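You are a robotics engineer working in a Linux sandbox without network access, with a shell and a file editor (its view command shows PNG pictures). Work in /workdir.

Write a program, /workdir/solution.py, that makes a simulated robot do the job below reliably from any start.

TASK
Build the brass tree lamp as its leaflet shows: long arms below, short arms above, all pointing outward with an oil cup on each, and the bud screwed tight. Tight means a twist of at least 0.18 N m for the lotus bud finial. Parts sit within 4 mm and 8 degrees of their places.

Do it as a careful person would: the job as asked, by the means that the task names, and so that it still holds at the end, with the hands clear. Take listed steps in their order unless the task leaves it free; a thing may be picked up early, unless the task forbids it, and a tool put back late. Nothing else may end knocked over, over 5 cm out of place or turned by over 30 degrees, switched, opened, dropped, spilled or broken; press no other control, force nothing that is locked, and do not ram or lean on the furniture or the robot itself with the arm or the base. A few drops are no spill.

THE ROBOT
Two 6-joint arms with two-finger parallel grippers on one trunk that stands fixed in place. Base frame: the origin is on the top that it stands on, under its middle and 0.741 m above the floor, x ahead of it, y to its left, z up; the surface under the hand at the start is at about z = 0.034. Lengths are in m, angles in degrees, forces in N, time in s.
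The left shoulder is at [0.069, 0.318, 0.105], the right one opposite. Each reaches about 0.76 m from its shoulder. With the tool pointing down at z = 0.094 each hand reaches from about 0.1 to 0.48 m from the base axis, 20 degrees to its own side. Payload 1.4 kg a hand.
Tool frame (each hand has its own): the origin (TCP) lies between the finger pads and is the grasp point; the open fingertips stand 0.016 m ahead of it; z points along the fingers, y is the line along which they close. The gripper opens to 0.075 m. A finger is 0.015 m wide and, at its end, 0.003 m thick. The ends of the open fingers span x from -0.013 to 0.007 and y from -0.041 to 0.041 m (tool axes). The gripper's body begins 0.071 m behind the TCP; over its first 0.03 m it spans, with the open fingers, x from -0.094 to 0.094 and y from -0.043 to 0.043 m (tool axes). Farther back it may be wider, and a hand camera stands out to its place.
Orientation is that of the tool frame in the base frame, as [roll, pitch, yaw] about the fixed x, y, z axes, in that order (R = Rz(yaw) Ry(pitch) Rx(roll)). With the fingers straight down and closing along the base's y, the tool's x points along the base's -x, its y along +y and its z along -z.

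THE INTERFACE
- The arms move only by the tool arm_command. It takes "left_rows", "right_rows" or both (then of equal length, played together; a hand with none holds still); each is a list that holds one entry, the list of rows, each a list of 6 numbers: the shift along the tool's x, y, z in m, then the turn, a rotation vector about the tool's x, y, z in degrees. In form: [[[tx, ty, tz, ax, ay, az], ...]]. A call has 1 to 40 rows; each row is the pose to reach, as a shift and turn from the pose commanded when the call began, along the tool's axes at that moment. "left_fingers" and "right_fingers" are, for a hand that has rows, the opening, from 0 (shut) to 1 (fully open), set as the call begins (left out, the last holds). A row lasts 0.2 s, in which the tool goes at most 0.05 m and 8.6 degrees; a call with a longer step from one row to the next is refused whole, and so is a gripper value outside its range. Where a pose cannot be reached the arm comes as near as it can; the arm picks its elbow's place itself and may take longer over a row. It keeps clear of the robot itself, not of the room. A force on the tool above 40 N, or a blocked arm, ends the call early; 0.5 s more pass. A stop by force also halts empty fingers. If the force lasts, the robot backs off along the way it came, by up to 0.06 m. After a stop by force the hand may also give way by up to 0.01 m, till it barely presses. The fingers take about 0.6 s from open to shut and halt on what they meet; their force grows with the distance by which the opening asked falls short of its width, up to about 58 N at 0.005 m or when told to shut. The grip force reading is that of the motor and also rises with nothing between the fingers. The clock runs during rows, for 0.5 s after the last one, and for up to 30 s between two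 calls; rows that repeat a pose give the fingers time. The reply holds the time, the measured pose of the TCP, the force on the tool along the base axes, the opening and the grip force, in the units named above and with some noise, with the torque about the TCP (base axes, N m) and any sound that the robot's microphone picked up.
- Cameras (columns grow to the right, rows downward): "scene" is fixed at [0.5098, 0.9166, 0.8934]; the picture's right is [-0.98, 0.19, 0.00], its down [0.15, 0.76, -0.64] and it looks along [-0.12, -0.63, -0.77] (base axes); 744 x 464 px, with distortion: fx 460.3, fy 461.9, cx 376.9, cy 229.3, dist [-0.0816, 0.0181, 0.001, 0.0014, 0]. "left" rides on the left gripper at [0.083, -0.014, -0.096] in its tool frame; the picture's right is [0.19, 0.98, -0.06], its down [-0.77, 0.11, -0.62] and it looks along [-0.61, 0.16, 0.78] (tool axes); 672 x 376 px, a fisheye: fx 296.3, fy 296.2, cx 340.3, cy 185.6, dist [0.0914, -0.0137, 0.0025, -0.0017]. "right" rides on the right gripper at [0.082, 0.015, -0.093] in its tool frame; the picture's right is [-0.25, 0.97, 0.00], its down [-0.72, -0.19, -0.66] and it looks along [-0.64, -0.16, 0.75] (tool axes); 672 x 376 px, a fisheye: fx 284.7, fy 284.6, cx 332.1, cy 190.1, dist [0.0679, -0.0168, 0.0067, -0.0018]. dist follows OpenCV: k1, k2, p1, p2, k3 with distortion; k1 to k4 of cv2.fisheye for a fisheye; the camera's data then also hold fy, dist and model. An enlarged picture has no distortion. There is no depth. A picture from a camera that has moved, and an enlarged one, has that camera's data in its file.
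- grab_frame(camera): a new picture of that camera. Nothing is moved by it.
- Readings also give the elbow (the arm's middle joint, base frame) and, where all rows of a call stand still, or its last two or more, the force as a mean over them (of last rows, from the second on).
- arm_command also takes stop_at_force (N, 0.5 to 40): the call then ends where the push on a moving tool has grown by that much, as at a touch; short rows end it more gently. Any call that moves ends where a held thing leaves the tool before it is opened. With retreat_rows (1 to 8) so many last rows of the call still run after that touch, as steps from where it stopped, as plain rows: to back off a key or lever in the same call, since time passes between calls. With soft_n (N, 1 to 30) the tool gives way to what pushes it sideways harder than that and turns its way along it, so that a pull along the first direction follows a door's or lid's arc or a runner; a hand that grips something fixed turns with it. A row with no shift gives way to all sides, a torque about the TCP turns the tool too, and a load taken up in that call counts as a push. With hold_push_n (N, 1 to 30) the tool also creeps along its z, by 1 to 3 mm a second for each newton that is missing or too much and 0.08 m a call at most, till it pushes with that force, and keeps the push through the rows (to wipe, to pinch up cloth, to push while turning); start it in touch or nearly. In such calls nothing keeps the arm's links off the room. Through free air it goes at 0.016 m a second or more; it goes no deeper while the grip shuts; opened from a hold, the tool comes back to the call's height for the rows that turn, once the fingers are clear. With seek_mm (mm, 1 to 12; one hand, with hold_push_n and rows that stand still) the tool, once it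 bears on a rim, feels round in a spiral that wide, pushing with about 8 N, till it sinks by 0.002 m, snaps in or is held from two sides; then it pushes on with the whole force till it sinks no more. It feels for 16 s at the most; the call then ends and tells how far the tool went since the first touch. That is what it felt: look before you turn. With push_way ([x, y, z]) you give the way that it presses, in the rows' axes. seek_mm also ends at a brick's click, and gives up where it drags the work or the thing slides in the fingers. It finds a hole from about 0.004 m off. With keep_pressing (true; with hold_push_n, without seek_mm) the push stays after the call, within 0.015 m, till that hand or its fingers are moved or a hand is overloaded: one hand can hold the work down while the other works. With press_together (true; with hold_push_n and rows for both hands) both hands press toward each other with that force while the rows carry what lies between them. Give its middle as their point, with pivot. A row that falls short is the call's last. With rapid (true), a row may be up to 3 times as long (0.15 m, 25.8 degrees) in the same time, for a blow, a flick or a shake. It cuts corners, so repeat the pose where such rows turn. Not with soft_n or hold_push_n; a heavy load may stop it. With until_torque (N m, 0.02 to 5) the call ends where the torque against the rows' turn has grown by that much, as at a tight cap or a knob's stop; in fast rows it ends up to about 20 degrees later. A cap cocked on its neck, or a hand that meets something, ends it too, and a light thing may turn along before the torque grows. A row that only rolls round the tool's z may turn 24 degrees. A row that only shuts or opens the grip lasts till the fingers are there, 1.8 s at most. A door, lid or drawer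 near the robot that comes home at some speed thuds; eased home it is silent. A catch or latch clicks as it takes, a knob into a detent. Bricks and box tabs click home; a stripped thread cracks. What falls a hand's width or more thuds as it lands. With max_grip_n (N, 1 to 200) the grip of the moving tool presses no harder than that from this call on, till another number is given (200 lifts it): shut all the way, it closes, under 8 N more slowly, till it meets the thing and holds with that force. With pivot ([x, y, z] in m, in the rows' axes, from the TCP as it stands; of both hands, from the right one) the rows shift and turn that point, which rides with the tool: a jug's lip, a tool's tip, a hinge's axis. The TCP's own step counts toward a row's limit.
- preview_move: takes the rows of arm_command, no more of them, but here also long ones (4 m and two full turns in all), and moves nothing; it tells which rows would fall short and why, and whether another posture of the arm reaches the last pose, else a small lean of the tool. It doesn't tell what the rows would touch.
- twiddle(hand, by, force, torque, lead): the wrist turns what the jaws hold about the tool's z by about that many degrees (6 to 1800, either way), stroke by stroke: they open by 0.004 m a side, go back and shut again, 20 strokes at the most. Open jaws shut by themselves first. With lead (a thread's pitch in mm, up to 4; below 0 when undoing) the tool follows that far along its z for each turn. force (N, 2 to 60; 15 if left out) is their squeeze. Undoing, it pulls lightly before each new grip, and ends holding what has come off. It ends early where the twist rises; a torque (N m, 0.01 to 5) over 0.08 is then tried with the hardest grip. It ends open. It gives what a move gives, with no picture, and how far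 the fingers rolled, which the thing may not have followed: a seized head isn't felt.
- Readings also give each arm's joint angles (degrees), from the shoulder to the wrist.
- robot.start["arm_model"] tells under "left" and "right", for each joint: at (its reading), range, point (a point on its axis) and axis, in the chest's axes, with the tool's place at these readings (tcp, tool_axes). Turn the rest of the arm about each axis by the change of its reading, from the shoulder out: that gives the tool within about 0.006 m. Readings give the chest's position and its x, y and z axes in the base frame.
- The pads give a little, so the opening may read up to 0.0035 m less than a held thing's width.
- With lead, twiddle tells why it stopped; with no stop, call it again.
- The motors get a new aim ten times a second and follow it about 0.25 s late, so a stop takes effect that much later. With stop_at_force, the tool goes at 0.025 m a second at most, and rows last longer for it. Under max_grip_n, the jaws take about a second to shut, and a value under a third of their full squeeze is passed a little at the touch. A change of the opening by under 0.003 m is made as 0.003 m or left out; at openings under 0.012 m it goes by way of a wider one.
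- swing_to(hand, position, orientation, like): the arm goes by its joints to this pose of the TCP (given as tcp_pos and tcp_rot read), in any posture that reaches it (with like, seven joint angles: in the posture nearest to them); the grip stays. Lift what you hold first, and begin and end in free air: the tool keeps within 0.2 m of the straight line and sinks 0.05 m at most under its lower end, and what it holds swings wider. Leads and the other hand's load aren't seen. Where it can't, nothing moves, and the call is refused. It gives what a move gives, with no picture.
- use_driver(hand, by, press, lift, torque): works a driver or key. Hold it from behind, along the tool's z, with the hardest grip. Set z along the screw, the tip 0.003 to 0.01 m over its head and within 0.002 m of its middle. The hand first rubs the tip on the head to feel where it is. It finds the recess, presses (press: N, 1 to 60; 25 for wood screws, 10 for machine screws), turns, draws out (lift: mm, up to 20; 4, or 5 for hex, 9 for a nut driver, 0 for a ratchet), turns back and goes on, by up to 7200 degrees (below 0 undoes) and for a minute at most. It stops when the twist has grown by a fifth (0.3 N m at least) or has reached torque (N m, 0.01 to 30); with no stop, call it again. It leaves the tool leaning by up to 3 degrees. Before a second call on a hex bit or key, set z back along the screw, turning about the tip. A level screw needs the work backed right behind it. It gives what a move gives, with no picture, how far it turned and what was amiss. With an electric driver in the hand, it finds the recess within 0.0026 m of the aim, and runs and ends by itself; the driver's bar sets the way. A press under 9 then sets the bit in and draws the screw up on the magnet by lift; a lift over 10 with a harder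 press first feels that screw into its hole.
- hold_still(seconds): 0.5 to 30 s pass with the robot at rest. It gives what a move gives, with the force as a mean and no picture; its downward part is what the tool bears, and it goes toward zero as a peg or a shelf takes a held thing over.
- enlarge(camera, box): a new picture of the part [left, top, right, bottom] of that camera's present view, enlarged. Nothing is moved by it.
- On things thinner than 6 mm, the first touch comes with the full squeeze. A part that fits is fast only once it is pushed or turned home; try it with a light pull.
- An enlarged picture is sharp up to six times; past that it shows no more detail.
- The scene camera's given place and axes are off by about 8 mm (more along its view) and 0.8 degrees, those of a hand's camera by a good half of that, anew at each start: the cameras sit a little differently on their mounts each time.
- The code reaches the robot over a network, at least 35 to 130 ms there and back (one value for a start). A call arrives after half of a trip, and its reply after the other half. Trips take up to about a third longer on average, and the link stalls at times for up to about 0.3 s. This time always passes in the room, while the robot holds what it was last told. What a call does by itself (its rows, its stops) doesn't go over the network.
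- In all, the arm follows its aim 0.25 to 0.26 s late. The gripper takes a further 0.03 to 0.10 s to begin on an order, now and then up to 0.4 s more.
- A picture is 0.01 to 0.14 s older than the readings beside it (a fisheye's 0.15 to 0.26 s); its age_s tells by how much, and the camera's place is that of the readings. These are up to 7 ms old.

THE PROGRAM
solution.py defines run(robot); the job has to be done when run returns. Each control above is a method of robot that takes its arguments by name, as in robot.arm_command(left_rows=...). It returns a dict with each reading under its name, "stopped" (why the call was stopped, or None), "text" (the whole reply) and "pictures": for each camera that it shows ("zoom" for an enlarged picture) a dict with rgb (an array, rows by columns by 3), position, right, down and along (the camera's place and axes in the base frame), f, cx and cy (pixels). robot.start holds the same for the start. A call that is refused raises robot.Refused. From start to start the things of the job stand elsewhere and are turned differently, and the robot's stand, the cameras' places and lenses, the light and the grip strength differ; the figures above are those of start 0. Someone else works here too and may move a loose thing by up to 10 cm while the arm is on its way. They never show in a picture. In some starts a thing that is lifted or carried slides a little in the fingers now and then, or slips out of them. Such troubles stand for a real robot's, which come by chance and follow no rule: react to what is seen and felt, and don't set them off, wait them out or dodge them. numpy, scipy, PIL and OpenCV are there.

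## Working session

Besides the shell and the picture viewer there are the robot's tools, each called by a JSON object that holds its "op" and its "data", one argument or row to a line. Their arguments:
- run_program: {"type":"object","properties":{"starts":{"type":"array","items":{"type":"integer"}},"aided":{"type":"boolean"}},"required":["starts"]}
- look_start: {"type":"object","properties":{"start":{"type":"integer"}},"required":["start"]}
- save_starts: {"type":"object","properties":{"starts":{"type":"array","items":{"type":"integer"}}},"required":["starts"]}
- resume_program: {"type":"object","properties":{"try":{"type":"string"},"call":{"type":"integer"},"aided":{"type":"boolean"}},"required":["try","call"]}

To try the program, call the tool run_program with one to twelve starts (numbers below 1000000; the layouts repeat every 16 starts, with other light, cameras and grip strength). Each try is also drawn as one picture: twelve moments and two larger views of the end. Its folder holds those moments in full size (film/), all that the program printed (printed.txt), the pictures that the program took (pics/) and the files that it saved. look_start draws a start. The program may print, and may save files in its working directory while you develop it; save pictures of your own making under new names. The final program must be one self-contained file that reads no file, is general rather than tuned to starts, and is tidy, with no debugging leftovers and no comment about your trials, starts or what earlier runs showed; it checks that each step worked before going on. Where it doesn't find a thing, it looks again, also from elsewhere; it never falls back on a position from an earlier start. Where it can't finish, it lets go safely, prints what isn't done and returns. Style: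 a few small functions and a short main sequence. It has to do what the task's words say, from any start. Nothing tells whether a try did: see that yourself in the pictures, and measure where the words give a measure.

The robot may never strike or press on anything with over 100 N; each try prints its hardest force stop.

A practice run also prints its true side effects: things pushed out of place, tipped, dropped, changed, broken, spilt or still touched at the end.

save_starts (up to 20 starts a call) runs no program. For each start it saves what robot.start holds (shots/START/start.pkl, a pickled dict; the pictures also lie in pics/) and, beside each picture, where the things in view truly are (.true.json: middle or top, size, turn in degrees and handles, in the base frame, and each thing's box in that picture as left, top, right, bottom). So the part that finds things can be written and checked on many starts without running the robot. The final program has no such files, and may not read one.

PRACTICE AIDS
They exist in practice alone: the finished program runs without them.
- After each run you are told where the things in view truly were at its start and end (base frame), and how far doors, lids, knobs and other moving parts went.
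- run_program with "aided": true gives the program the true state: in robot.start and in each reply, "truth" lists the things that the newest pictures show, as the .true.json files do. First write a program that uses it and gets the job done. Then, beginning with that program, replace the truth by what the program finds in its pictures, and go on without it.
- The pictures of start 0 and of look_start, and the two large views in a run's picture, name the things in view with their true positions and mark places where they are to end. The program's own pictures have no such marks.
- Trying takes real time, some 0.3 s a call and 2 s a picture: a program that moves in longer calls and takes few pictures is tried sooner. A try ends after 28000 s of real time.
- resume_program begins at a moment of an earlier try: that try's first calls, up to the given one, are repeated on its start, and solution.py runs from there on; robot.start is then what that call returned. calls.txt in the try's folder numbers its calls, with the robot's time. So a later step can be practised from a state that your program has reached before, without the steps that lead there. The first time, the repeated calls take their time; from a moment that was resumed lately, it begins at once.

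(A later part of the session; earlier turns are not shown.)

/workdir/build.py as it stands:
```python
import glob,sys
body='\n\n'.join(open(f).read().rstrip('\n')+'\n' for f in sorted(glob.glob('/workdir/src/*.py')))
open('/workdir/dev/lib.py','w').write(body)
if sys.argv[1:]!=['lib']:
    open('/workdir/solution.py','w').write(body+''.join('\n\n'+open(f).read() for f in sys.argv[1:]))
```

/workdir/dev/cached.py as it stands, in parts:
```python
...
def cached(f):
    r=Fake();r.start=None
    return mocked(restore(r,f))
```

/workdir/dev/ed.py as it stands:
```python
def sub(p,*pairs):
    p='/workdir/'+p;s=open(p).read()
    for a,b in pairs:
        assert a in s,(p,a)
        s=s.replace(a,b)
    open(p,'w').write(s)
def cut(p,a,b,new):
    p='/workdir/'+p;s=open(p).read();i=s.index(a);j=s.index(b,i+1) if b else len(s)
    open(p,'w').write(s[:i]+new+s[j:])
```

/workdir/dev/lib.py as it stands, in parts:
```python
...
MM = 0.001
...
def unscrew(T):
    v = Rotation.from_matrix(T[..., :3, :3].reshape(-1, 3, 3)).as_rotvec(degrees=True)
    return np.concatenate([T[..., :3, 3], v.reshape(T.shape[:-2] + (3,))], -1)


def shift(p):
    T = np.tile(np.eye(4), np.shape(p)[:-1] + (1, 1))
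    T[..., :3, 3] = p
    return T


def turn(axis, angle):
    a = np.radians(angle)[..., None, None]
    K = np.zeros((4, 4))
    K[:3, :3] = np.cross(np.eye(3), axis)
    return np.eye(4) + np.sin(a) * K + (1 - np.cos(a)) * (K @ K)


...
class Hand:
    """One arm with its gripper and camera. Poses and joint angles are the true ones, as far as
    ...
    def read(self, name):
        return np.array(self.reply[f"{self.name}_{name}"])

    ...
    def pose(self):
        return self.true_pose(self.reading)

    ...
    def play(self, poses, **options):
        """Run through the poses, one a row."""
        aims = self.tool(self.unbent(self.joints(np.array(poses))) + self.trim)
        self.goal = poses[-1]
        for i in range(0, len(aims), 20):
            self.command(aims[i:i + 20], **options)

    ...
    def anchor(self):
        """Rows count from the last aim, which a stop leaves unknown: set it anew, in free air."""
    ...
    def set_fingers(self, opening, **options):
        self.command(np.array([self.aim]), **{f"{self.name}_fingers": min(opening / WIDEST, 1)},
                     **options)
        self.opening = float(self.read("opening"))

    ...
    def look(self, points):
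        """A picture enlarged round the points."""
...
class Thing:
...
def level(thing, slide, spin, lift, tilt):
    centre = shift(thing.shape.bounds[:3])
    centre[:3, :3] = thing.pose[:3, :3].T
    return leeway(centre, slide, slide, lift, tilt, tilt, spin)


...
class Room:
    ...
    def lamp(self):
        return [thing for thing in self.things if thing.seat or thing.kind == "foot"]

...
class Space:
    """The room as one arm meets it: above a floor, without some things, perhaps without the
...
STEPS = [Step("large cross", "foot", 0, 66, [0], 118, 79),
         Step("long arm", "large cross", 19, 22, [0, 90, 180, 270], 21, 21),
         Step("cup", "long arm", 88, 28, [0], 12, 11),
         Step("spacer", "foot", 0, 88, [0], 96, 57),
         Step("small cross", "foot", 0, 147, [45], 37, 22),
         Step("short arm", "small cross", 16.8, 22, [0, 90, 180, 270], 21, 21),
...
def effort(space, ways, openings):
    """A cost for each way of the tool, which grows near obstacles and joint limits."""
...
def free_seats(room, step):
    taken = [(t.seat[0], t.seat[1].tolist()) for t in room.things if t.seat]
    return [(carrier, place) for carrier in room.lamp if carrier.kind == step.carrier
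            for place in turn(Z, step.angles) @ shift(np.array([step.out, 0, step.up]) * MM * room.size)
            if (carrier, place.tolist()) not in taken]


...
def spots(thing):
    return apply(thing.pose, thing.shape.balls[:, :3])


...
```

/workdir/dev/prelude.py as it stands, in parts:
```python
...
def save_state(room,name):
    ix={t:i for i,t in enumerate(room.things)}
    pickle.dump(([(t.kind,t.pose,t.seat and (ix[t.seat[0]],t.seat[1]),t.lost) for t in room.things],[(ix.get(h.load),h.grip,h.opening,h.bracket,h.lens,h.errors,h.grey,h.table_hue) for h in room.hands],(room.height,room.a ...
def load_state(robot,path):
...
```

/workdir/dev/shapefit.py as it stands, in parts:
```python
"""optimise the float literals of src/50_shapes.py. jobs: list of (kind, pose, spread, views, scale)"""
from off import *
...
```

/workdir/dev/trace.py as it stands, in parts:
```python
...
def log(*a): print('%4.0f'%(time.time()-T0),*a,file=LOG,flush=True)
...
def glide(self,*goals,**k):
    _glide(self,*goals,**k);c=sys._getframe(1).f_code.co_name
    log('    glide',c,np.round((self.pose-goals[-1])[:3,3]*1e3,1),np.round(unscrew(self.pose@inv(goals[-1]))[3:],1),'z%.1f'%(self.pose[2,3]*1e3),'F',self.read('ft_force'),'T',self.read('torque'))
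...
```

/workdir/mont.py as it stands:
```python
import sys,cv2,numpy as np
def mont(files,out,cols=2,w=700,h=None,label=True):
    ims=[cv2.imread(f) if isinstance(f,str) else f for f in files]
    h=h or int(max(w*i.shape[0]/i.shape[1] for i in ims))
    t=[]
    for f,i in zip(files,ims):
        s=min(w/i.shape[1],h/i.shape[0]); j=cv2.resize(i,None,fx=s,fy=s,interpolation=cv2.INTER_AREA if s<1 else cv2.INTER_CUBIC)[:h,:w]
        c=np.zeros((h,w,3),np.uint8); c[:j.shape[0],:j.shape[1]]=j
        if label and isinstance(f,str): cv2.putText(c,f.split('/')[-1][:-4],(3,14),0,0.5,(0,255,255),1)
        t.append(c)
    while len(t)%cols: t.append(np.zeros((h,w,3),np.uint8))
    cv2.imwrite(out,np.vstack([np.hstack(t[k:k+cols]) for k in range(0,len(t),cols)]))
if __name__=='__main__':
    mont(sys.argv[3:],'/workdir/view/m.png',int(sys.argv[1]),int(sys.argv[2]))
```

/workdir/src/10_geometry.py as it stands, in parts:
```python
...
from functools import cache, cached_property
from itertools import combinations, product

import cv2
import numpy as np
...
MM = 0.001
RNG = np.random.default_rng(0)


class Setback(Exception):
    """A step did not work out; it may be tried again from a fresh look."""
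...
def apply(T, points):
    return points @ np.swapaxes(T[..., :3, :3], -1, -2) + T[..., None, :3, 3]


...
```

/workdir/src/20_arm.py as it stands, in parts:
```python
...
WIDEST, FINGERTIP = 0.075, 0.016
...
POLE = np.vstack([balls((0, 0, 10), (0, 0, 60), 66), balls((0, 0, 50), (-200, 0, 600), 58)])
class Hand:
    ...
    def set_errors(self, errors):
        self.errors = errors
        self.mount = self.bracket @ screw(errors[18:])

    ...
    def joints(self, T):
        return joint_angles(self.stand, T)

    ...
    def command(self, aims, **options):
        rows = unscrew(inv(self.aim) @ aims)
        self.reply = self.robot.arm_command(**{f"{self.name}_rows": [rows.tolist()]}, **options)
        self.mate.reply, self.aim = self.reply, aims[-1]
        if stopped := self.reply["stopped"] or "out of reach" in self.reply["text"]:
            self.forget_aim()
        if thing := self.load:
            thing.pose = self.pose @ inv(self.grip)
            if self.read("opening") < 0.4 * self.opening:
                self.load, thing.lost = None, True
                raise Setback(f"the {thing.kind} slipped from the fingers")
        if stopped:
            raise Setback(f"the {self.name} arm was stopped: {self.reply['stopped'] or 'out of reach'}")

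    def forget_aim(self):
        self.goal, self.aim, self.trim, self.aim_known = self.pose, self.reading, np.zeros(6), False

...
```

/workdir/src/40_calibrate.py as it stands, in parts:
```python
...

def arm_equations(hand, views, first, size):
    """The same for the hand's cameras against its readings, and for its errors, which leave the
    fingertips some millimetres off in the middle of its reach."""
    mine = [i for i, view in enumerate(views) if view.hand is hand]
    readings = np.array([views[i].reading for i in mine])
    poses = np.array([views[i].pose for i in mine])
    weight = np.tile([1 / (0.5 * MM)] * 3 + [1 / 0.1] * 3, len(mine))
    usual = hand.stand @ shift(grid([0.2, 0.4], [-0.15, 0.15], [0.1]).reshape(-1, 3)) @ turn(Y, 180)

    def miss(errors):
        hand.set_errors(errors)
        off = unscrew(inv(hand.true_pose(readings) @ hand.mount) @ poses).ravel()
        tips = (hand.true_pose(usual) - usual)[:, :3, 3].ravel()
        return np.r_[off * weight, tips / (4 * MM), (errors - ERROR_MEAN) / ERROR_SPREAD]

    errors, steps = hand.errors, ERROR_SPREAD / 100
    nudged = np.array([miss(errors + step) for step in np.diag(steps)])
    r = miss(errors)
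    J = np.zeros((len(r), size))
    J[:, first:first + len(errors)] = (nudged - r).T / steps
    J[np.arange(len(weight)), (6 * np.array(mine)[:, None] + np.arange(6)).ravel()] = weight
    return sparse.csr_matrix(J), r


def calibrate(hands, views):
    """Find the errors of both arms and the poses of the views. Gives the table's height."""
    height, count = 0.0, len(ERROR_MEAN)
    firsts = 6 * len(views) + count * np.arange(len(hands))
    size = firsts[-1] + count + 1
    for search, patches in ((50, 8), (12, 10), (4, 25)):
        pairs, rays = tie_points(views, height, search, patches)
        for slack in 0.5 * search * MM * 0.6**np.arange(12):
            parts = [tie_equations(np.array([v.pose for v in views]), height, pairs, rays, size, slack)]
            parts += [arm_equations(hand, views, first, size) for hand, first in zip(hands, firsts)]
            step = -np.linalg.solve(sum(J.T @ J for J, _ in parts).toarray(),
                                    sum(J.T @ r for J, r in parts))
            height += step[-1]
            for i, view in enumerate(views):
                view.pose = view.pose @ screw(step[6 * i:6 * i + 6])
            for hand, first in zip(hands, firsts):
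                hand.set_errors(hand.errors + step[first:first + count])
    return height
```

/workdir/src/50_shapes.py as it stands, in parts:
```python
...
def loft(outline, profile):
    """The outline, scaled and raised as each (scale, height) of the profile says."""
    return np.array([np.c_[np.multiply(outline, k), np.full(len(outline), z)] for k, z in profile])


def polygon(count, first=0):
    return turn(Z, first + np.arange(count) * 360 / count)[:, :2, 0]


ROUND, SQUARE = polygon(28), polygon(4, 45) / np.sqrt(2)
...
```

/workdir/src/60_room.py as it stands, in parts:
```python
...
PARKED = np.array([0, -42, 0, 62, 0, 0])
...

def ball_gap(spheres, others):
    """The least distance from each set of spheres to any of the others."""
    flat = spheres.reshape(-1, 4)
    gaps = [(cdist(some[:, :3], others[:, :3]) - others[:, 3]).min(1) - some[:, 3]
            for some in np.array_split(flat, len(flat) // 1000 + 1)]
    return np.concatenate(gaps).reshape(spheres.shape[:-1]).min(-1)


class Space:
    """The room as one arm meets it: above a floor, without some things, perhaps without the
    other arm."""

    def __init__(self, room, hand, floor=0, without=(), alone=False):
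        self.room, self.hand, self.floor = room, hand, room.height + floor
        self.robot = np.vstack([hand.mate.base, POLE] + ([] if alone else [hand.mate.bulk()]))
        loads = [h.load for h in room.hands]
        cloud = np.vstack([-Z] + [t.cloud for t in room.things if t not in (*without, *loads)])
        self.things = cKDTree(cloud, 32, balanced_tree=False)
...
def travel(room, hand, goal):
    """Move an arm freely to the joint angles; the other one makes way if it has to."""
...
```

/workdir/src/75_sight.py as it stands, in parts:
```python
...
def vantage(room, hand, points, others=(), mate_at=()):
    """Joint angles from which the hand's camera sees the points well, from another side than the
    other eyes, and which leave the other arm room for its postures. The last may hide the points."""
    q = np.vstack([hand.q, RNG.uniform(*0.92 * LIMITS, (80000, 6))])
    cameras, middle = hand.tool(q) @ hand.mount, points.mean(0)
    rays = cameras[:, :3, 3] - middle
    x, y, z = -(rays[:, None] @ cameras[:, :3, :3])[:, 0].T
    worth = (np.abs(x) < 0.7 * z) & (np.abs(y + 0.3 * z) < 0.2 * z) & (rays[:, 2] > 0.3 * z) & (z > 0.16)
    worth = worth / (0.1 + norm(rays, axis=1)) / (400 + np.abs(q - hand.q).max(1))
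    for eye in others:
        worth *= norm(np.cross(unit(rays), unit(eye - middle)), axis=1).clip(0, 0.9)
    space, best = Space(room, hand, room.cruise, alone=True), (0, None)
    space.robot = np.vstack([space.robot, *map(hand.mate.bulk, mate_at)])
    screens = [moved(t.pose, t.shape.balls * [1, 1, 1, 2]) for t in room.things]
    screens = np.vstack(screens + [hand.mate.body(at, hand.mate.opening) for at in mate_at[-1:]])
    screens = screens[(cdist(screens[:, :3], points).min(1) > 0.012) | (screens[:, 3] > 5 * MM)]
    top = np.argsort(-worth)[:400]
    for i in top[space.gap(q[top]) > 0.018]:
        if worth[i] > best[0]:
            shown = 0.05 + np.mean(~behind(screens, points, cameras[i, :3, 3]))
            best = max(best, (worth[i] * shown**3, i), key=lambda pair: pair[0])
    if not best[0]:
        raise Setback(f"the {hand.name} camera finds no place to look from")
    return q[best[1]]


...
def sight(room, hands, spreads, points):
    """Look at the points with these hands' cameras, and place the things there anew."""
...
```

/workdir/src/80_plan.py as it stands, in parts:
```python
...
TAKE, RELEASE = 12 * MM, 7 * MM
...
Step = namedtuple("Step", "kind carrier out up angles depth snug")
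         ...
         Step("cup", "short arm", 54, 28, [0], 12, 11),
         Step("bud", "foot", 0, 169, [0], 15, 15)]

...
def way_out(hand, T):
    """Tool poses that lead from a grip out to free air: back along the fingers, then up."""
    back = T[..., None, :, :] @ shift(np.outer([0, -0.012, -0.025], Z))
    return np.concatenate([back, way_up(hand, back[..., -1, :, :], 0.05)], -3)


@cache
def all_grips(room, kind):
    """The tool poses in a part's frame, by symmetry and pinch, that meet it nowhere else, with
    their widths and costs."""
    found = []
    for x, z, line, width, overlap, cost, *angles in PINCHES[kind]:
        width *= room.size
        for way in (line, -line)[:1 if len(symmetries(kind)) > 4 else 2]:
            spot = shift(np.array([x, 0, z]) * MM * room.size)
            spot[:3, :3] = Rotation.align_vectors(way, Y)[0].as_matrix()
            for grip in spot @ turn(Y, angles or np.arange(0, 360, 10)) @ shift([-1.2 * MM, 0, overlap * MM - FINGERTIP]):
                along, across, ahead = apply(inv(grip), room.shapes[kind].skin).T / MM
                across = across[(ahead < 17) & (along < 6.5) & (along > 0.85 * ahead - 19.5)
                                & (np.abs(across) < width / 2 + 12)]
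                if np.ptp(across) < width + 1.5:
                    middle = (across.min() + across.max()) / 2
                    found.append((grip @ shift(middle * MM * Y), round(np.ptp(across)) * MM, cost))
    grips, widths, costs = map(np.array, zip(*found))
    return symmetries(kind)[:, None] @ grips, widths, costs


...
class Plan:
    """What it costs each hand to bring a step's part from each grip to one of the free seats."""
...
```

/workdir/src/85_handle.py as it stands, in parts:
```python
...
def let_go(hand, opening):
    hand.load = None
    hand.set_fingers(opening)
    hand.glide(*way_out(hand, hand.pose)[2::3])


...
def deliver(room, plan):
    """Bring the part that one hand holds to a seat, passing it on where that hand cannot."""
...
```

```bash
cd /workdir && cut -c1-330 runs/025_start23/log.txt | sed -e "s/'name': 'small cross', //; s/'size'[^]]*\], //; s/, 'box.*//"
```

```text
 333     fingers right 38.7 -> 38.9 0.1 F [-0.1  0.  -0.4]
 334     glide run [-0.2  0.3  0.1] [ 0.1 -0.1  0.1] z190.8 F [ 0.5  1.  -0.3] T [-0.01 -0.01  0.01]
 336     fingers right 0.0 -> 30.0 22.9 F [0.2 0.7 0.3]
 337 grip [ 0.07 -0.15  0.31] [-0.02  0.1   0.2 ] F [0.2 0.7 0.3] T [0.01 0.04 0.01] 0.03 [{'centre': [0.397, 0.21, 0.144], 'yaw': 82.0, 'tilt': 0, 'foot_top_z': [0.133, 0.154]}]
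 339 more3 [-0.16 -0.59  0.37] [-0.07  0.45 -2.5 ] F [2.  1.8 2.3] T [0.   0.12 0.06] 0.0297 [{'centre': [0.397, 0.21, 0.144], 'yaw': 82.0, 'tilt': 0, 'foot_top_z': [0.133, 0.154]}]
 342 more6 [ 0.67 -0.29  0.53] [-0.1   0.22 -5.51] F [1.3 2.  0.3] T [ 0.01 -0.01  0.09] 0.0297 [{'centre': [0.397, 0.21, 0.144], 'yaw': 82.0, 'tilt': 0, 'foot_top_z': [0.133, 0.154]}]
 344 more9 [ 1.79 -0.62  0.49] [-0.11  0.16 -8.31] F [1.1 2.3 1. ] T [0.   0.02 0.08] 0.0297 [{'centre': [0.397, 0.21, 0.144], 'yaw': 82.0, 'tilt': 0, 'foot_top_z': [0.133, 0.154]}]
 347 more12 [ 1.93 -0.19  0.16] [ -0.16   0.22 -11.01] F [-0.3 -1.   0.6] T [0.03 0.01 0.01] 0.0297 [{'centre': [0.397, 0.21, 0.144], 'yaw': 82.0, 'tilt': 0, 'foot_top_z': [0.133, 0.154]}]
 349 more15 [ 2.12 -0.91  0.51] [ -0.4    0.34 -13.81] F [-1.4 -2.5  0.5] T [ 0.12 -0.04 -0.13] 0.0297 [{'centre': [0.397, 0.21, 0.144], 'yaw': 82.0, 'tilt': 0, 'foot_top_z': [0.133, 0.154]}]
 352 more18 [ 2.69 -0.93  0.55] [ -0.16   0.12 -16.61] F [1.3 0.  1.2] T [ 0.01 -0.06  0.07] 0.0297 [{'centre': [0.397, 0.21, 0.144], 'yaw': 82.0, 'tilt': 0, 'foot_top_z': [0.133, 0.154]}]
 354 more21 [ 3.13 -0.78  0.3 ] [ -0.3    0.22 -19.71] F [ 1.2 -1.4  1.5] T [0.02 0.07 0.1 ] 0.0297 [{'centre': [0.397, 0.21, 0.144], 'yaw': 82.0, 'tilt': 0, 'foot_top_z': [0.133, 0.154]}]
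 357 more24 [ 3.38 -1.13  0.34] [ -0.22   0.09 -22.51] F [-0.2 -2.1  1.9] T [-0.02  0.08  0.12] 0.0297 [{'centre': [0.397, 0.21, 0.144], 'yaw': 82.0, 'tilt': 0, 'foot_top_z': [0.133, 0.154]}]
 359 more27 [ 3.41 -1.64  0.28] [ -0.17   0.14 -25.51] F [ 0.  -1.1  1.5] T [0.05 0.05 0.18] 0.0297 [{'centre': [0.397, 0.21, 0.144], 'yaw': 82.0, 'tilt': 0, 'foot_top_z': [0.133, 0.154]}]
 362 more30 [ 3.93 -1.94  0.18] [ -0.35  -0.05 -28.21] F [-0.4 -3.7  1.3] T [0.06 0.04 0.14] 0.0297 [{'centre': [0.397, 0.21, 0.144], 'yaw': 82.0, 'tilt': 0, 'foot_top_z': [0.133, 0.154]}]
 364 more33 [ 4.22 -2.28  0.32] [ -0.08  -0.28 -31.31] F [ 0.3 -0.7  1.2] T [-0.01  0.03  0.18] 0.0297 [{'centre': [0.397, 0.211, 0.144], 'yaw': 81.0, 'tilt': 0, 'foot_top_z': [0.133, 0.154]}]
 365     fingers right 39.0 -> 39.6 0.1 F [0.7 0.6 0.1]
 367     glide run [-0.2  0.7  0.9] [-0.  0. -0.] z191.6 F [ 0.5 -0.7  0.5] T [0.   0.   0.02]
 368     fingers right 0.0 -> 29.4 58.2 F [1.3 0.1 1.6]
 369 grip [ 0.4  -0.66  0.69] [-0.   -0.05  0.1 ] F [1.3 0.1 1.6] T [-0.02  0.11  0.1 ] 0.0294 [{'centre': [0.397, 0.211, 0.144], 'yaw': 81.0, 'tilt': 0, 'foot_top_z': [0.133, 0.154]}]
 372 more3 [ 0.51 -0.69  0.97] [-0.14  0.05 -2.6 ] F [1.9 2.1 2.1] T [-0.06  0.18  0.14] 0.0294 [{'centre': [0.397, 0.211, 0.144], 'yaw': 81.0, 'tilt': 0, 'foot_top_z': [0.133, 0.154]}]
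 374 more6 [ 1.01 -1.    1.41] [-0.16  0.13 -5.61] F [2.  2.4 1.2] T [0.01 0.13 0.18] 0.0294 [{'centre': [0.397, 0.21, 0.144], 'yaw': 81.0, 'tilt': 0, 'foot_top_z': [0.133, 0.154]}]
 377 more9 [ 2.01 -1.48  1.09] [-0.17  0.24 -8.01] F [ 1.3 -0.1  1.5] T [-0.02  0.11  0.05] 0.0294 [{'centre': [0.397, 0.209, 0.144], 'yaw': 80.0, 'tilt': 0, 'foot_top_z': [0.133, 0.154]}]
 380 more12 [ 2.   -1.63  1.06] [ -0.43   0.35 -10.81] F [1.  1.4 1.4] T [-0.02  0.06  0.2 ] 0.0294 [{'centre': [0.397, 0.209, 0.144], 'yaw': 79.0, 'tilt': 0, 'foot_top_z': [0.133, 0.154]}]
 382 more15 [ 3.5  -1.91  1.21] [ -0.27   0.35 -13.51] F [ 1.2 -0.7  1.1] T [-0.01  0.03  0.14] 0.0294 [{'centre': [0.396, 0.209, 0.144], 'yaw': 77.0, 'tilt': 0, 'foot_top_z': [0.133, 0.154]}]
 385 more18 [ 4.63 -2.05  1.35] [ -0.13   0.34 -16.31] F [ 0.9 -0.7  0.1] T [-0.05  0.    0.14] 0.0294 [{'centre': [0.395, 0.209, 0.144], 'yaw': 76.0, 'tilt': 0, 'foot_top_z': [0.133, 0.154]}]
 388 more21 [ 5.31 -2.39  1.41] [ -0.19   0.39 -19.01] F [-0.6 -0.8 -0.3] T [ 0.   -0.01  0.14] 0.0294 [{'centre': [0.394, 0.209, 0.144], 'yaw': 74.0, 'tilt': 0, 'foot_top_z': [0.133, 0.154]}]
 391 more24 [ 5.64 -2.86  1.26] [  0.02   0.3  -21.61] F [0.1 0.4 1.7] T [-0.01 -0.02  0.16] 0.0294 [{'centre': [0.393, 0.21, 0.144], 'yaw': 72.0, 'tilt': 0, 'foot_top_z': [0.133, 0.154]}]
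 393 more27 [ 6.09 -3.9   1.65] [ -0.35   0.43 -24.31] F [-0.7 -1.1  0.2] T [-0.03 -0.18  0.16] 0.0294 [{'centre': [0.393, 0.211, 0.144], 'yaw': 69.0, 'tilt': 0, 'foot_top_z': [0.133, 0.154]}]
 396 more30 [ 6.14 -4.76  1.49] [ -0.14   0.34 -27.01] F [-1.2 -1.7  1.4] T [ 0.   -0.06  0.07] 0.0294 [{'centre': [0.392, 0.212, 0.144], 'yaw': 67.0, 'tilt': 0, 'foot_top_z': [0.133, 0.154]}]
 399 more33 [ 5.61 -5.25  1.56] [ -0.42   0.43 -30.41] F [-0.2  0.2  1.4] T [-0.01  0.02  0.22] 0.0294 [{'centre': [0.391, 0.213, 0.144], 'yaw': 64.0, 'tilt': 0, 'foot_top_z': [0.133, 0.154]}]
 400     fingers right 38.4 -> 38.6 0.4 F [ 0.1  0.  -0.6]
 405     glide run [-0.4  0.3 -1.1] [-0.2  0.2  0.1] z189.6 F [-2.  -0.5 -0.5] T [0.01 0.01 0.04]
 406 free [ 0.55 -0.37 -1.1 ] [ 0.07 -0.29  0.1 ] F [-2.  -0.5 -0.5] T [0.01 0.01 0.04] 0.0386 [{'centre': [0.391, 0.213, 0.144], 'yaw': 64.0, 'tilt': 0, 'foot_top_z': [0.133, 0.154]}]
 408 3 F [ 0.   1.1 -0.1] T [0.02 0.01 0.  ]
 409 6 F [0.3 2.  0.4] T [ 0.01 -0.02  0.02]
 410 9 F [ 1.3  0.7 -0.4] T [ 0.   -0.03  0.02]
 412 12 F [ 1.4  1.6 -0.2] T [0.02 0.02 0.02]
 413 15 F [0.4 0.7 0.5] T [0.02 0.03 0.05]
 415 18 F [ 1.1  1.5 -0.3] T [0.02 0.04 0.04]
 416 21 F [ 0.7  2.  -0.3] T [-0.01 -0.01  0.04]
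 418 24 F [0.5 0.2 0.2] T [-0.06  0.04  0.03]
 419 27 F [ 1.3  2.4 -0.1] T [-0.03  0.01  0.04]
 420 30 F [ 0.3  1.3 -0.2] T [-0.01 -0.02  0.08]
 422 33 F [ 0.7  1.6 -0.5] T [0.02 0.03 0.03]
```

```bash
cd /workdir && cat > dev/main_x.py <<'EOF'
def run(robot):
    room=load_state(robot,'/workdir/cache/s23_tight.pkl')
    hand=room.hands[1];bud=[t for t in room.things if t.kind=='bud'][0]
    foot=room.things[0];s=room.size
    B=hand.pose@inv(hand.grip);bud.pose=B.copy();B[:3,:3]=turn(Z,np.degrees(np.arctan2(B[1,0],B[0,0])))[:3,:3]
    at=lambda a,d=0:shift(-d*MM*Z)@B@turn(Z,-a)@hand.grip
    _e=robot.enlarge;last={}
    def enl(self,box):
        r=_e(camera=self.name,box=[int(v) for v in box]);last['t']=r.get('truth');return r['pictures']['zoom']
    Hand.enlarge=enl
    def st(tag):
        hand.mate.look(np.vstack([spots(bud),spots(room.lamp[-1])]))
        P=inv(B)@hand.pose@inv(hand.grip);log(tag,(P[:3,3]*1e3).round(1),unscrew(P)[3:].round(1),'F',hand.read('ft_force'),'T',hand.read('torque'),[(t['name'][:5],t['centre'],t['yaw']) for t in last['t'] if 'small' in t['name'] or 'bud' in t['name'] or 'fin' in t['name']])
    hand.set_fingers(hand.opening+.009);hand.anchor();st('x');log([t['name'] for t in last['t']])
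    hand.glide(at(0));hand.set_fingers(0,max_grip_n=200);st('grip')
    for a in range(4,110,4): hand.play([at(a,10 if a<50 else 20 if a<80 else 30)]*2);st(f'more{a}')
    hand.glide(at(a,0),tremble=False)
    hand.set_fingers(hand.opening+.009);st('free')
EOF
python3 build.py dev/prelude.py dev/trace.py dev/main_x.py
```

```text
(no output)
```

{"op": "resume_program", "data": {
  "try": "024_start23",
  "call": 233,
  "aided": true
}}

```text
start 23: the program crashed; ended at 520 s after 57 calls; force stops 0; side effects: the hand isn't clear of tl small cross; picture: runs/026_start23/film.png
truly, at the start (base frame, m): lamp foot middle [0.4, 0.206, 0.079], turned -50.0 degrees; large cross middle [0.455, 0.542, 0.002], turned 82.0 degrees; long lamp arm middle [0.742, 0.258, -0.001], turned 120.0 degrees; oil cup middle [0.375, 0.391, 0.006], turned -96.0 degrees; long lamp arm middle [0.678, 0.515, -0.001], turned -136.0 degrees; oil cup middle [0.064, -0.091, 0.006], turned -119.0 degrees; long lamp arm middle [0.346, 0.574, -0.001], turned 143.0 degrees; oil cup middle [0.605, 0.147, 0.006], turned -61.0 degrees; long lamp arm middle [0.558, 0.255, -0.001], turned 163.0 degrees; oil cup middle [0.325, 0.352, 0.006], turned 19.0 degrees; small cross middle [0.488, 0.385, 0.002], turned 104.0 degrees; short lamp arm middle [0.462, -0.035, -0.001], turned 56.0 degrees; oil cup middle [0.222, 0.354, 0.006], turned 118.0 degrees; short lamp arm middle [0.195, -0.123, -0.001], turned -43.0 degrees; oil cup middle [0.222, 0.092, 0.006], turned 108.0 degrees; short lamp arm middle [0.353, -0.203, -0.001], turned 131.0 degrees
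truly, at the end (base frame, m): lamp foot middle [0.411, 0.225, 0.079], turned -101.0 degrees; large cross middle [0.411, 0.224, 0.065], turned -10.0 degrees; long lamp arm middle [0.742, 0.258, -0.001], turned 120.0 degrees; oil cup middle [0.375, 0.391, 0.006], turned -96.0 degrees; long lamp arm middle [0.678, 0.515, -0.001], turned -136.0 degrees; oil cup middle [0.064, -0.091, 0.006], turned -119.0 degrees; long lamp arm middle [0.346, 0.574, -0.001], turned 143.0 degrees; oil cup middle [0.605, 0.147, 0.006], turned -61.0 degrees; long lamp arm middle [0.558, 0.255, -0.001], turned 163.0 degrees; oil cup middle [0.325, 0.352, 0.006], turned 19.0 degrees; small cross middle [0.411, 0.224, 0.144], turned 34.0 degrees; short lamp arm middle [0.462, -0.035, -0.001], turned 56.0 degrees; oil cup middle [0.222, 0.354, 0.006], turned 118.0 degrees; short lamp arm middle [0.195, -0.123, -0.001], turned -43.0 degrees; oil cup middle [0.222, 0.092, 0.006], turned 108.0 degrees; short lamp arm middle [0.353, -0.203, -0.001], turned 131.0 degrees
Traceback (most recent call last):
  File "solution.py", line 1646, in run
    for a in range(4,110,4): hand.play([at(a,10 if a<50 else 20 if a<80 else 30)]*2);st(f'more{a}')
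                             ~~~~~~~~~^^^^^^^^^^^^^^^^^^^^^^^^^^^^^^^^^^^^^^^^^^^^^^
  File "solution.py", line 262, in play
    self.command(aims[i:i + 20], **options)
    ~~~~~~~~~~~~^^^^^^^^^^^^^^^^^^^^^^^^^^^
  File "solution.py", line 1621, in cmd
    try: _cmd(self,aims,**k)
         ~~~~^^^^^^^^^^^^^^^
  File "solution.py", line 276, in command
    raise Setback(f"the {self.name} arm was stopped: {self.reply['stopped'] or 'out of reach'}")
<run_path>.Setback: the right arm was stopped: stopped in row 2 (right hand): the held thing left the tool; the commanded pose is now the measured one
```

```bash
cd /workdir && cut -c1-230 runs/026_start23/log.txt
```

```text
   4     fingers right 38.7 -> 38.9 0.1 F [-0.1  0.  -0.4]
   5 x [ 0.1 -0.3  0.1] [ 0.2 -0.1 -0.1] F [-1.   1.2 -0.4] T [0.   0.04 0.01] [('small', [0.397, 0.21, 0.144], 82.0)]
   5 ['lamp foot', 'large cross', 'long lamp arm', 'oil cup', 'long lamp arm', 'oil cup', 'long lamp arm', 'oil cup', 'long lamp arm', 'oil cup', 'small cross', 'short lamp arm', 'oil cup', 'short lamp arm', 'oil cup', 'short lamp
   6     glide run [0.3 0.5 0.2] [ 0.1 -0.2 -0.1] z190.9 F [ 0.3  0.8 -0.3] T [-0.01 -0.01  0.  ]
   8     fingers right 0.0 -> 29.4 58.3 F [-0.2  0.6 -0.3]
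   8 grip [ 0.1  0.  -0.6] [0.  0.  0.1] F [-0.2  0.6 -0.3] T [-0.01  0.04  0.07] [('small', [0.397, 0.21, 0.144], 82.0)]
  11 more4 [-0.7 -1.1 -1.7] [-0.9  1.1 -3.7] F [0.6 1.9 5.2] T [-0.07  0.27  0.17] [('small', [0.397, 0.21, 0.144], 82.0)]
  13 more8 [ 0.1 -2.  -1.5] [-0.9  1.2 -7.2] F [0.7 0.8 3.4] T [-0.07  0.24  0.08] [('small', [0.397, 0.21, 0.144], 82.0)]
  16 more12 [ 0.  -2.1 -1.5] [ -1.1   1.3 -11.2] F [1.8 2.1 4.1] T [-0.07  0.24  0.17] [('small', [0.397, 0.21, 0.144], 81.0)]
  19 more16 [ 1.1 -2.5 -1.6] [ -1.2   1.4 -14.8] F [1.  0.5 3.4] T [-0.03  0.19  0.12] [('small', [0.397, 0.209, 0.144], 81.0)]
  21 more20 [ 2.1 -2.3 -1.4] [ -1.3   1.4 -18.3] F [ 0.1 -0.6  3.3] T [0.02 0.06 0.15] [('small', [0.397, 0.209, 0.144], 79.0)]
  24 more24 [ 3.2 -3.8 -1.3] [ -1.5   1.5 -21.7] F [ 0.7 -2.8  3.4] T [0.02 0.12 0.2 ] [('small', [0.395, 0.209, 0.144], 77.0)]
  27 more28 [ 3.1 -4.4 -1.2] [ -1.3   1.3 -25.6] F [-1.  -0.7  2.3] T [ 0.04 -0.01  0.19] [('small', [0.394, 0.211, 0.144], 73.0)]
  29 more32 [ 3.5 -5.3 -1.1] [ -1.6   1.3 -29.6] F [-0.2 -2.1  1.9] T [ 0.03 -0.01  0.22] [('small', [0.393, 0.212, 0.144], 70.0)]
  32 more36 [ 3.2 -5.4 -1. ] [ -1.4   1.3 -33.6] F [ 0.1 -0.5  2.4] T [-0.01 -0.01  0.22] [('small', [0.393, 0.213, 0.144], 66.0)]
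  34 more40 [ 2.4 -5.4 -0.9] [ -1.6   1.4 -38.1] F [1.  1.5 2.1] T [-0.04 -0.08  0.26] [('small', [0.394, 0.213, 0.144], 62.0)]
  37 more44 [ 2.5 -6.3 -0.9] [ -1.4   1.3 -41.8] F [-0.8 -0.1  1.3] T [ 0.   -0.08  0.23] [('small', [0.394, 0.214, 0.144], 58.0)]
  40 more48 [ 2.9 -7.1 -1.2] [ -1.8   1.1 -45.6] F [-1.6 -2.4  1.9] T [ 0.02 -0.04  0.28] [('small', [0.394, 0.214, 0.144], 57.0)]
  42 more52 [ 2.8 -8.3 -2.8] [ -2.8   1.1 -49.7] F [-1.5 -1.8  3.4] T [0.03 0.   0.32] [('small', [0.394, 0.216, 0.144], 56.0)]
  45 more56 [ 2.4 -9.  -2.9] [ -2.8   1.1 -53.5] F [-1.8 -2.4  2.8] T [ 0.03 -0.05  0.35] [('small', [0.394, 0.216, 0.144], 55.0)]
  47 more60 [  2.  -10.4  -2.9] [ -3.2   0.9 -57.2] F [-3.4 -1.3  2. ] T [ 0.03 -0.04  0.12] [('small', [0.394, 0.218, 0.144], 54.0)]
  50 more64 [  2.1 -11.5  -3. ] [ -3.3   0.7 -61. ] F [-1.7 -2.3  3.1] T [-0.01 -0.09  0.24] [('small', [0.394, 0.219, 0.144], 52.0)]
  53 more68 [  2.1 -12.9  -3.1] [ -3.6   0.6 -64.9] F [-0.8  1.8  3.2] T [ 0.03 -0.05  0.17] [('small', [0.395, 0.22, 0.144], 51.0)]
  55 more72 [  1.7 -13.3  -3.5] [ -3.5   0.6 -68.7] F [1.7 3.5 2.7] T [ 0.   -0.02  0.23] [('small', [0.396, 0.221, 0.144], 48.0)]
  58 more76 [  0.6 -13.   -3.5] [ -3.5   0.5 -73. ] F [-1.5  0.9  2.7] T [ 0.   -0.13  0.32] [('small', [0.397, 0.221, 0.144], 44.0)]
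  61 more80 [ -0.9 -14.9  -5.3] [ -5.4   0.9 -76.3] F [-3.1 -0.1  5.4] T [-0.13 -0.26  0.21] [('small', [0.397, 0.222, 0.144], 43.0)]
  63 more84 [ -1.2 -16.3  -5.3] [ -5.6   0.4 -80.1] F [-0.4  0.3  4.4] T [-0.15 -0.22  0.22] [('small', [0.398, 0.223, 0.144], 41.0)]
  66 more88 [ -2.7 -17.   -5.8] [ -5.5   0.6 -84. ] F [0.6 0.  4.2] T [-0.04 -0.26  0.45] [('small', [0.4, 0.223, 0.144], 38.0)]
  68 more92 [ -2.2 -17.3  -6. ] [ -5.8  -0.1 -88.3] F [-4.2 -0.6  6.5] T [-0.16 -0.23  0.18] [('small', [0.4, 0.223, 0.144], 38.0)]
  70 more96 [ -2.  -18.   -6.4] [ -5.8  -0.6 -92. ] F [-3.7 -0.6  6.8] T [-0.12 -0.21  0.18] [('small', [0.4, 0.224, 0.144], 37.0)]
  73 more100 [ -0.6 -18.9  -7.5] [ -5.5  -0.9 -96.3] F [-8.5 -0.9  6.3] T [-0.11 -0.17  0.06] [('small', [0.401, 0.225, 0.144], 36.0)]
  74 SETBACK the right arm was stopped: stopped in row 2 (right hand): the held thing left the tool; the commanded pose is now the measured one
  74     TEXT ['stopped in row 2 (right hand): the held thing left the tool; the commanded pose is now the measured one'] [70.8, 45.4, -10.8, -37.5, -64.9, -2.8] [46.2, 19.3, 13.0, 73.9, -78.2, -56.5]
```

```bash
cd /workdir && python3 - <<'EOF'
import cv2,glob,numpy as np
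from mont import mont
fs=sorted(glob.glob('runs/025_start23/pics/*.png'));print(len(fs))
ims=[cv2.imread(f) for f in fs]
mont([ims[0]]+[ims[i][100:460,200:500] for i in (0,2,4,6,8,10,11,12,14,17,23)],'view/m.png',6,230)
EOF
```

```text
25
```

View /workdir/view/m.png

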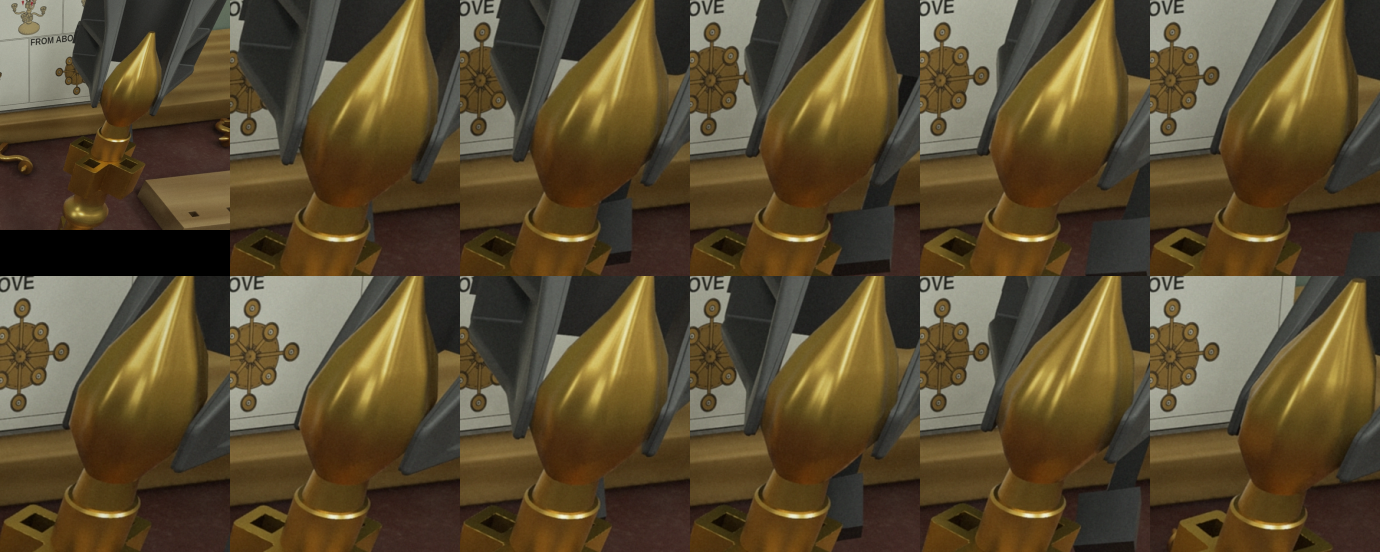

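```bash
cd /workdir
cat dev/cached.py dev/mock.py dev/dry.py dev/ed.py; cd dev; cat > a.py <<'EOF'
from cached import *
import sys
def finished(room):
    ghost=copy(room);ghost.things=[t for t in room.things if t.kind=='foot' or 'block' in t.kind]
    for step in STEPS:
        for seat in free_seats(ghost,step):
            p=Thing(step.kind,room.shapes[step.kind],seat[0].pose@seat[1]);p.seat=seat;ghost.things.append(p)
    return ghost
if __name__=='__main__':
  for f in [6,12,16,17,18,19,20,21,23,24,26,27,29,30,31]:
    room=finished(cached(f));bud=room.things[-1]
    for hand in room.hands:
        space=Space(room,hand,without=[bud],alone=True);out=[]
        for tilt in (-60,-50,-40,-30,-20,-10,10,20,30,40,50,60):
            grips=turn(Z,np.arange(720,0,-6))@shift(41*MM*room.size*Z)@turn(Y,180+tilt)@shift([3*MM,0,-3*MM])
            arcs=ndimage.label(effort(space,(bud.pose@grips)[:,None],.05)<1.8)[0]
            out.append(6*np.bincount(arcs)[1:].max(initial=0))
        print(f,hand.name[0],'r%.2f z%.3f'%(norm((bud.pose-hand.stand)[:2,3]),bud.pose[2,3]),np.array(out),end='  |  ')
    print()
EOF
python3 a.py
```

```text
from mock import *
exec(open('/workdir/dev/prelude.py').read())
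def cached(f):
    r=Fake();r.start=None
    return mocked(restore(r,f))
from off import *
class Mock:
    """kinematic stand-in: reaches every row exactly"""
    def __init__(s,start):
        s.start=start;s.state=dict(start,stopped=None,text='');s.rows=0;s.calls=0
    def T(s,n):
        T=shift(np.array(s.state[n+'_tcp_pos'],float));T[:3,:3]=Rotation.from_euler('xyz',s.state[n+'_tcp_rot'],degrees=True).as_matrix();return T
    def arm_command(s,**k):
        s.calls+=1
        for n in ('left','right'):
            if n+'_rows' in k:
                R=screw(k[n+'_rows'][0]);s.rows+=len(R);assert len(R)<=40
                st=unscrew(inv(np.concatenate([np.eye(4)[None],R[:-1]]))@R);m=3 if k.get('rapid') else 1
                assert norm(st[:,:3],axis=1).max()<.05*m and norm(st[:,3:],axis=1).max()<8.6*m,st
                T=s.T(n)@R[-1];s.state=dict(s.state,**{n+'_tcp_pos':T[:3,3],n+'_tcp_rot':Rotation.from_matrix(T[:3,:3]).as_euler('xyz',degrees=True)})
                if n+'_fingers' in k: s.state[n+'_opening']=k[n+'_fingers']*.075
        return s.state
    def swing_to(s,**k): return s.state
    def hold_still(s,**k): return s.state
def mocked(room):
    room.robot=Mock(room.robot.start)
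    for h in room.hands: h.robot=room.robot
    return room
"""dry run of solution.py on the kinematic mock, without vision"""
from cached import *
import os
f=sys.argv[1];os.makedirs(f'/tmp/dry_start{f}',exist_ok=True);os.chdir(f'/tmp/dry_start{f}')
G={};exec(compile(open('/workdir/solution.py').read(),'/workdir/solution.py','exec'),G)
G['sight']=lambda *a:None
def grasp(hand,thing,w,**k): hand.set_fingers(w);hand.grip=inv(thing.pose)@hand.pose
G['grasp']=grasp
G['run'](Mock(pickle.load(open(f'/workdir/cache/{f}.pkl','rb'))['start']))
def sub(p,*pairs):
    p='/workdir/'+p;s=open(p).read()
    for a,b in pairs:
        assert a in s,(p,a)
        s=s.replace(a,b)
    open(p,'w').write(s)
def cut(p,a,b,new):
    p='/workdir/'+p;s=open(p).read();i=s.index(a);j=s.index(b,i+1) if b else len(s)
    open(p,'w').write(s[:i]+new+s[j:])
6 l r0.20 z0.163 [ 36  60 108 108  90   0   0   0   0   0   0   0]  |  6 r r0.68 z0.163 [0 0 0 0 0 0 0 0 0 0 0 0]  |  
12 l r0.52 z0.156 [36 60 84  0  0  0  0  0  0  0  0  0]  |  12 r r0.35 z0.156 [ 36  60 138 132 108   0   0   0   0   0   0   0]  |  
16 l r0.26 z0.157 [ 36  48 132 132 114  48   0  12   0  12   0   0]  |  16 r r0.70 z0.157 [0 0 0 0 0 0 0 0 0 0 0 0]  |  
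17 l r0.22 z0.169 [ 36 102 114 102  78   0   0   0   0   0   0   0]  |  17 r r0.67 z0.169 [0 0 0 0 0 0 0 0 0 0 0 0]  |  
18 l r0.34 z0.158 [ 36  54 138 132 108   0   0   6   0   0   0   0]  |  18 r r0.56 z0.158 [36 36 18  0  0  0  0  0  0  0  0  0]  |  
19 l r0.19 z0.157 [ 30  48 102 108  84   0   0   0   0   0   0   0]  |  19 r r0.67 z0.157 [0 0 0 0 0 0 0 0 0 0 0 0]  |  
20 l r0.32 z0.174 [ 36 126 126 120  90   0   0   0   0   0   0   0]  |  20 r r0.46 z0.174 [ 36 120 108  72   0   0   0   0   0   0   0   0]  |  
21 l r0.33 z0.152 [ 36  48 132 126  96   0   0   0   0   0   0   0]  |  21 r r0.54 z0.152 [36 48 60  0  0  0  0  0  0  0  0  0]  |  
23 l r0.36 z0.154 [ 36  60 132 120  90   0   0   0   0   0   0   0]  |  23 r r0.61 z0.154 [30  6  0  0  0  0  0  0  0  0  0  0]  |  
24 l r0.33 z0.163 [ 36  66 132 120  90   0   0   6   0   0   0   0]  |  24 r r0.62 z0.163 [12  0  0  0  0  0  0  0  0  0  0  0]  |  
26 l r0.52 z0.163 [36 48 78  0  0  0  0  0  0  0  0  0]  |  26 r r0.41 z0.163 [ 36  66 132 108  48   0   0   0   0   0   0   0]  |  
27 l r0.33 z0.162 [ 36  60 132 132 108   0   0   6   0   0   0   0]  |  27 r r0.57 z0.162 [24 24  0  0  0  0  0  0  0  0  0  0]  |  
29 l r0.35 z0.164 [ 36  60 132 126  96   0   0   6   0   0   0   0]  |  29 r r0.57 z0.164 [30 24  0  0  0  0  0  0  0  0  0  0]  |  
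30 l r0.34 z0.168 [ 36 132 132 120  96   0   0   0   0   0   0   0]  |  30 r r0.65 z0.168 [24  0  0  0  0  0  0  0  0  0  0  0]  |  
31 l r0.37 z0.175 [ 36 126 120 108  54   0   0   0   0   0   0   0]  |  31 r r0.61 z0.175 [12  0  0  0  0  0  0  0  0  0  0  0]  |  
```

```bash
cd /workdir && cat > src/88_screw.py <<'EOF'
# ---------------------------------------------------------------- screwing the bud down

SNUG, TIGHT = 0.1, 0.33  # N m


def stroke(room, hand, bud):
    """Tool poses, in the foot's frame, that turn the bud through a wide arc with a steep grip."""
    space, arcs = Space(room, hand, without=[bud], alone=True), []
    for tilt in range(20, 55, 5):
        grips = (turn(Z, np.arange(720, 0, -2)) @ shift(215 * MM * room.size * Z)
                 @ turn(Y, 180 - tilt) @ shift(3 * MM * X))
        runs = ndimage.label(effort(space, room.lamp[0].pose @ grips[:, None], 0.05) < 1.2)[0]
        arcs += [(min(np.sum(runs == k), 45) - tilt / 5, grips[runs == k][:60]) for k in set(runs) - {0}]
    if not arcs:
        raise Setback("no hand can turn the bud")
    return max(arcs, key=first)[1]


def hold_down(room, hand, mate_at):
    """Press on the foot with the shut fingers, so that the lamp does not turn along."""
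    poses = pokes(apply(room.lamp[0].pose, loft(ROUND, [(60, 23)])[0] * MM * room.size))
    costs = effort(Space(room, hand, alone=True, mate_at=mate_at), way_out(hand, poses), 0) + 2 * poses[:, 2, 2]
    if np.isinf(costs.min()):
        raise Setback("no hand can hold the foot")
    hand.set_fingers(0)
    reach(room, hand, poses[costs.argmin()])
    hand.play([hand.goal] * 12, hold_push_n=10, push_way=(-hand.aim[2, :3]).tolist(), keep_pressing=True)
    hand.forget_aim()


def twist(hand, arc, gently):
    """One stroke. Gives the twist that the bud has borne."""
    hand.glide(arc[0])
    hand.set_fingers(0)
    if hand.opening < 0.02:
        raise Setback("the fingers missed the bud")
    helix, twists = shift(np.outer(np.linspace(0, -1.5 * MM, len(arc)), Z)) @ arc, [0, 0]
    if gently:
        for pose in helix:
            hand.play([pose])
            twists.append(hand.read("torque")[2])
            if min(twists[-2:]) > TIGHT:
                break
    else:
        hand.play(helix[2::3], until_torque=SNUG)
        twists = [SNUG * bool(hand.reply["stopped"])]
    hand.set_fingers(hand.opening + TAKE)
    hand.anchor()
    hand.play(arc[norm(arc - hand.pose, axis=(1, 2)).argmin()::-3])
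    return min(twists[-2:])


def screw_down(room):
    foot, bud = room.lamp[0], next(thing for thing in room.lamp if thing.kind == "bud")
    hand, borne = nearest_hand(room, bud.centre), 0
    grips = stroke(room, hand, bud)
    travel(room, hand, PARKED)
    hold_down(room, hand.mate, hand.joints(foot.pose @ grips[::8]))
    try:
        hand.set_fingers(WIDEST)
        travel(room, hand, hand.joints(foot.pose @ grips[0]))
        for count in range(60):
            if count % 6 == 0:
                sight(room, [hand], {bud: level(bud, 2 * MM, 0.1, 0.5 * MM, 0.3)}, spots(bud))
            borne = twist(hand, shift((bud.centre - foot.centre) * [1, 1, 0]) @ foot.pose @ grips, borne >= SNUG)
            bud.pose[2, 3] = max(bud.pose[2, 3] - len(grips) / 180 * MM, foot.pose[2, 3] + 169 * MM * room.size)
            if borne > TIGHT:
                return borne
        raise Setback("the bud does not come tight")
    finally:
        hand.set_fingers(WIDEST)
        let_go(hand.mate, 0)
EOF
cd dev && python3 - <<'EOF'
from ed import *
sub('src/10_geometry.py',('from itertools import combinations, product\n','from itertools import combinations, product\nfrom operator import itemgetter\n'),
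 ('RNG = np.random.default_rng(0)\n','RNG = np.random.default_rng(0)\nfirst = itemgetter(0)\n'))
sub('src/40_calibrate.py',('def arm_equations(hand, views, first, size)','def arm_equations(hand, views, column, size)'),('J[:, first:first + len(errors)]','J[:, column:column + len(errors)]'),
 ('firsts','columns'),('arm_equations(hand, views, first, size) for hand, first in','arm_equations(hand, views, column, size) for hand, column in'),('for hand, first in zip(hands, columns):\n                hand.set_errors(hand.errors + step[first:first + count])','for hand, column in zip(hands, columns):\n                hand.set_errors(hand.errors + step[column:column + count])'))
sub('src/50_shapes.py',('def polygon(count, first=0):\n    return turn(Z, first + ','def polygon(count, angle=0):\n    return turn(Z, angle + '))
sub('src/20_arm.py',('''            if self.read("opening") < 0.4 * self.opening:''','''            if self.read("opening") < 0.4 * self.opening or "left the tool" in self.reply["text"]:'''),
 ('        if stopped:\n            raise','        if stopped and "torque grew" not in self.reply["text"]:\n            raise'))
cut('src/60_room.py','    """The room as one arm meets it','        loads = ','''    """The room as one arm meets it: above a floor and without some things; the other arm counts
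    where it is, unless this one is alone, and in the postures `mate_at`."""

    def __init__(self, room, hand, floor=0, without=(), alone=False, mate_at=()):
        self.room, self.hand, self.floor = room, hand, room.height + floor
        postures = mate_at if alone else [hand.mate.q, *mate_at]
        self.robot = np.vstack([hand.mate.base, POLE, *map(hand.mate.bulk, postures)])
''')
sub('src/60_room.py',('def ball_gap(','''def nearest_hand(room, point):
    return min(room.hands, key=lambda hand: norm(hand.stand[:3, 3] - point))


def ball_gap('''))
sub('src/75_sight.py',('''room.cruise, alone=True), (0, None)
    space.robot = np.vstack([space.robot, *map(hand.mate.bulk, mate_at)])
''','''room.cruise, alone=True, mate_at=mate_at), (0, None)
'''),('key=lambda pair: pair[0]','key=first'))
sub('src/80_plan.py',('@cache\ndef all_grips','''def pokes(points, count=2000):
    """Tool poses, leaning every way, with the tips of the shut fingers on some of the points."""
    heading, tilt, roll = RNG.uniform([0, 115, 0], [360, 180, 360], (count, 3)).T
    return shift(RNG.choice(points, count)) @ turn(Z, heading) @ turn(Y, tilt) @ turn(Z, roll) @ shift(-FINGERTIP * Z)


@cache
def all_grips'''))
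sub('src/85_handle.py',('def grasp(','''def reach(room, hand, pose):
    way = way_out(hand, pose)
    travel(room, hand, hand.joints(way[-1]))
    hand.glide(way[2], pose)


def grasp('''))
sub('src/80_plan.py',('Step("bud", "foot", 0, 169, [0], 15, 15)','Step("bud", "foot", 0, 177, [0], 7, 7)'))
EOF
cat > main_x.py <<'EOF'
def spy(robot):
    _e=robot.enlarge
    def enl(self,box):
        r=_e(camera=self.name,box=[int(v) for v in box]);log('      truth',[(t['centre'],t['yaw']) for t in r.get('truth') or [] if 'foot' in t['name']]);return r['pictures']['zoom']
    Hand.enlarge=enl
    _play=Hand.play
    def play(self,poses,**k):
        _play(self,poses,**k);c=sys._getframe(1).f_code.co_name
        if c in('twist','hold_down'): log('    play',c,len(poses),np.round((self.pose-poses[-1])[:3,3]*1e3,1),np.round(unscrew(self.pose@inv(poses[-1]))[3:],1),'F',self.read('ft_force'),'T',self.read('torque'),'mate',self.mate.read('ft_force'))
    Hand.play=play
def run(robot):
    room=load_state(robot,'/workdir/cache/s23_bud.pkl');spy(robot)
    deliver(room,Plan(room,STEPS[7]))
    save_state(room,'state.pkl');log('SAVED',room.hands[0].reply['time_s'])
    log(screw_down(room))
    for h in room.hands: travel(room,h,PARKED)
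EOF
cd .. && python3 build.py dev/prelude.py dev/trace.py dev/main_x.py
```

```text
(no output)
```

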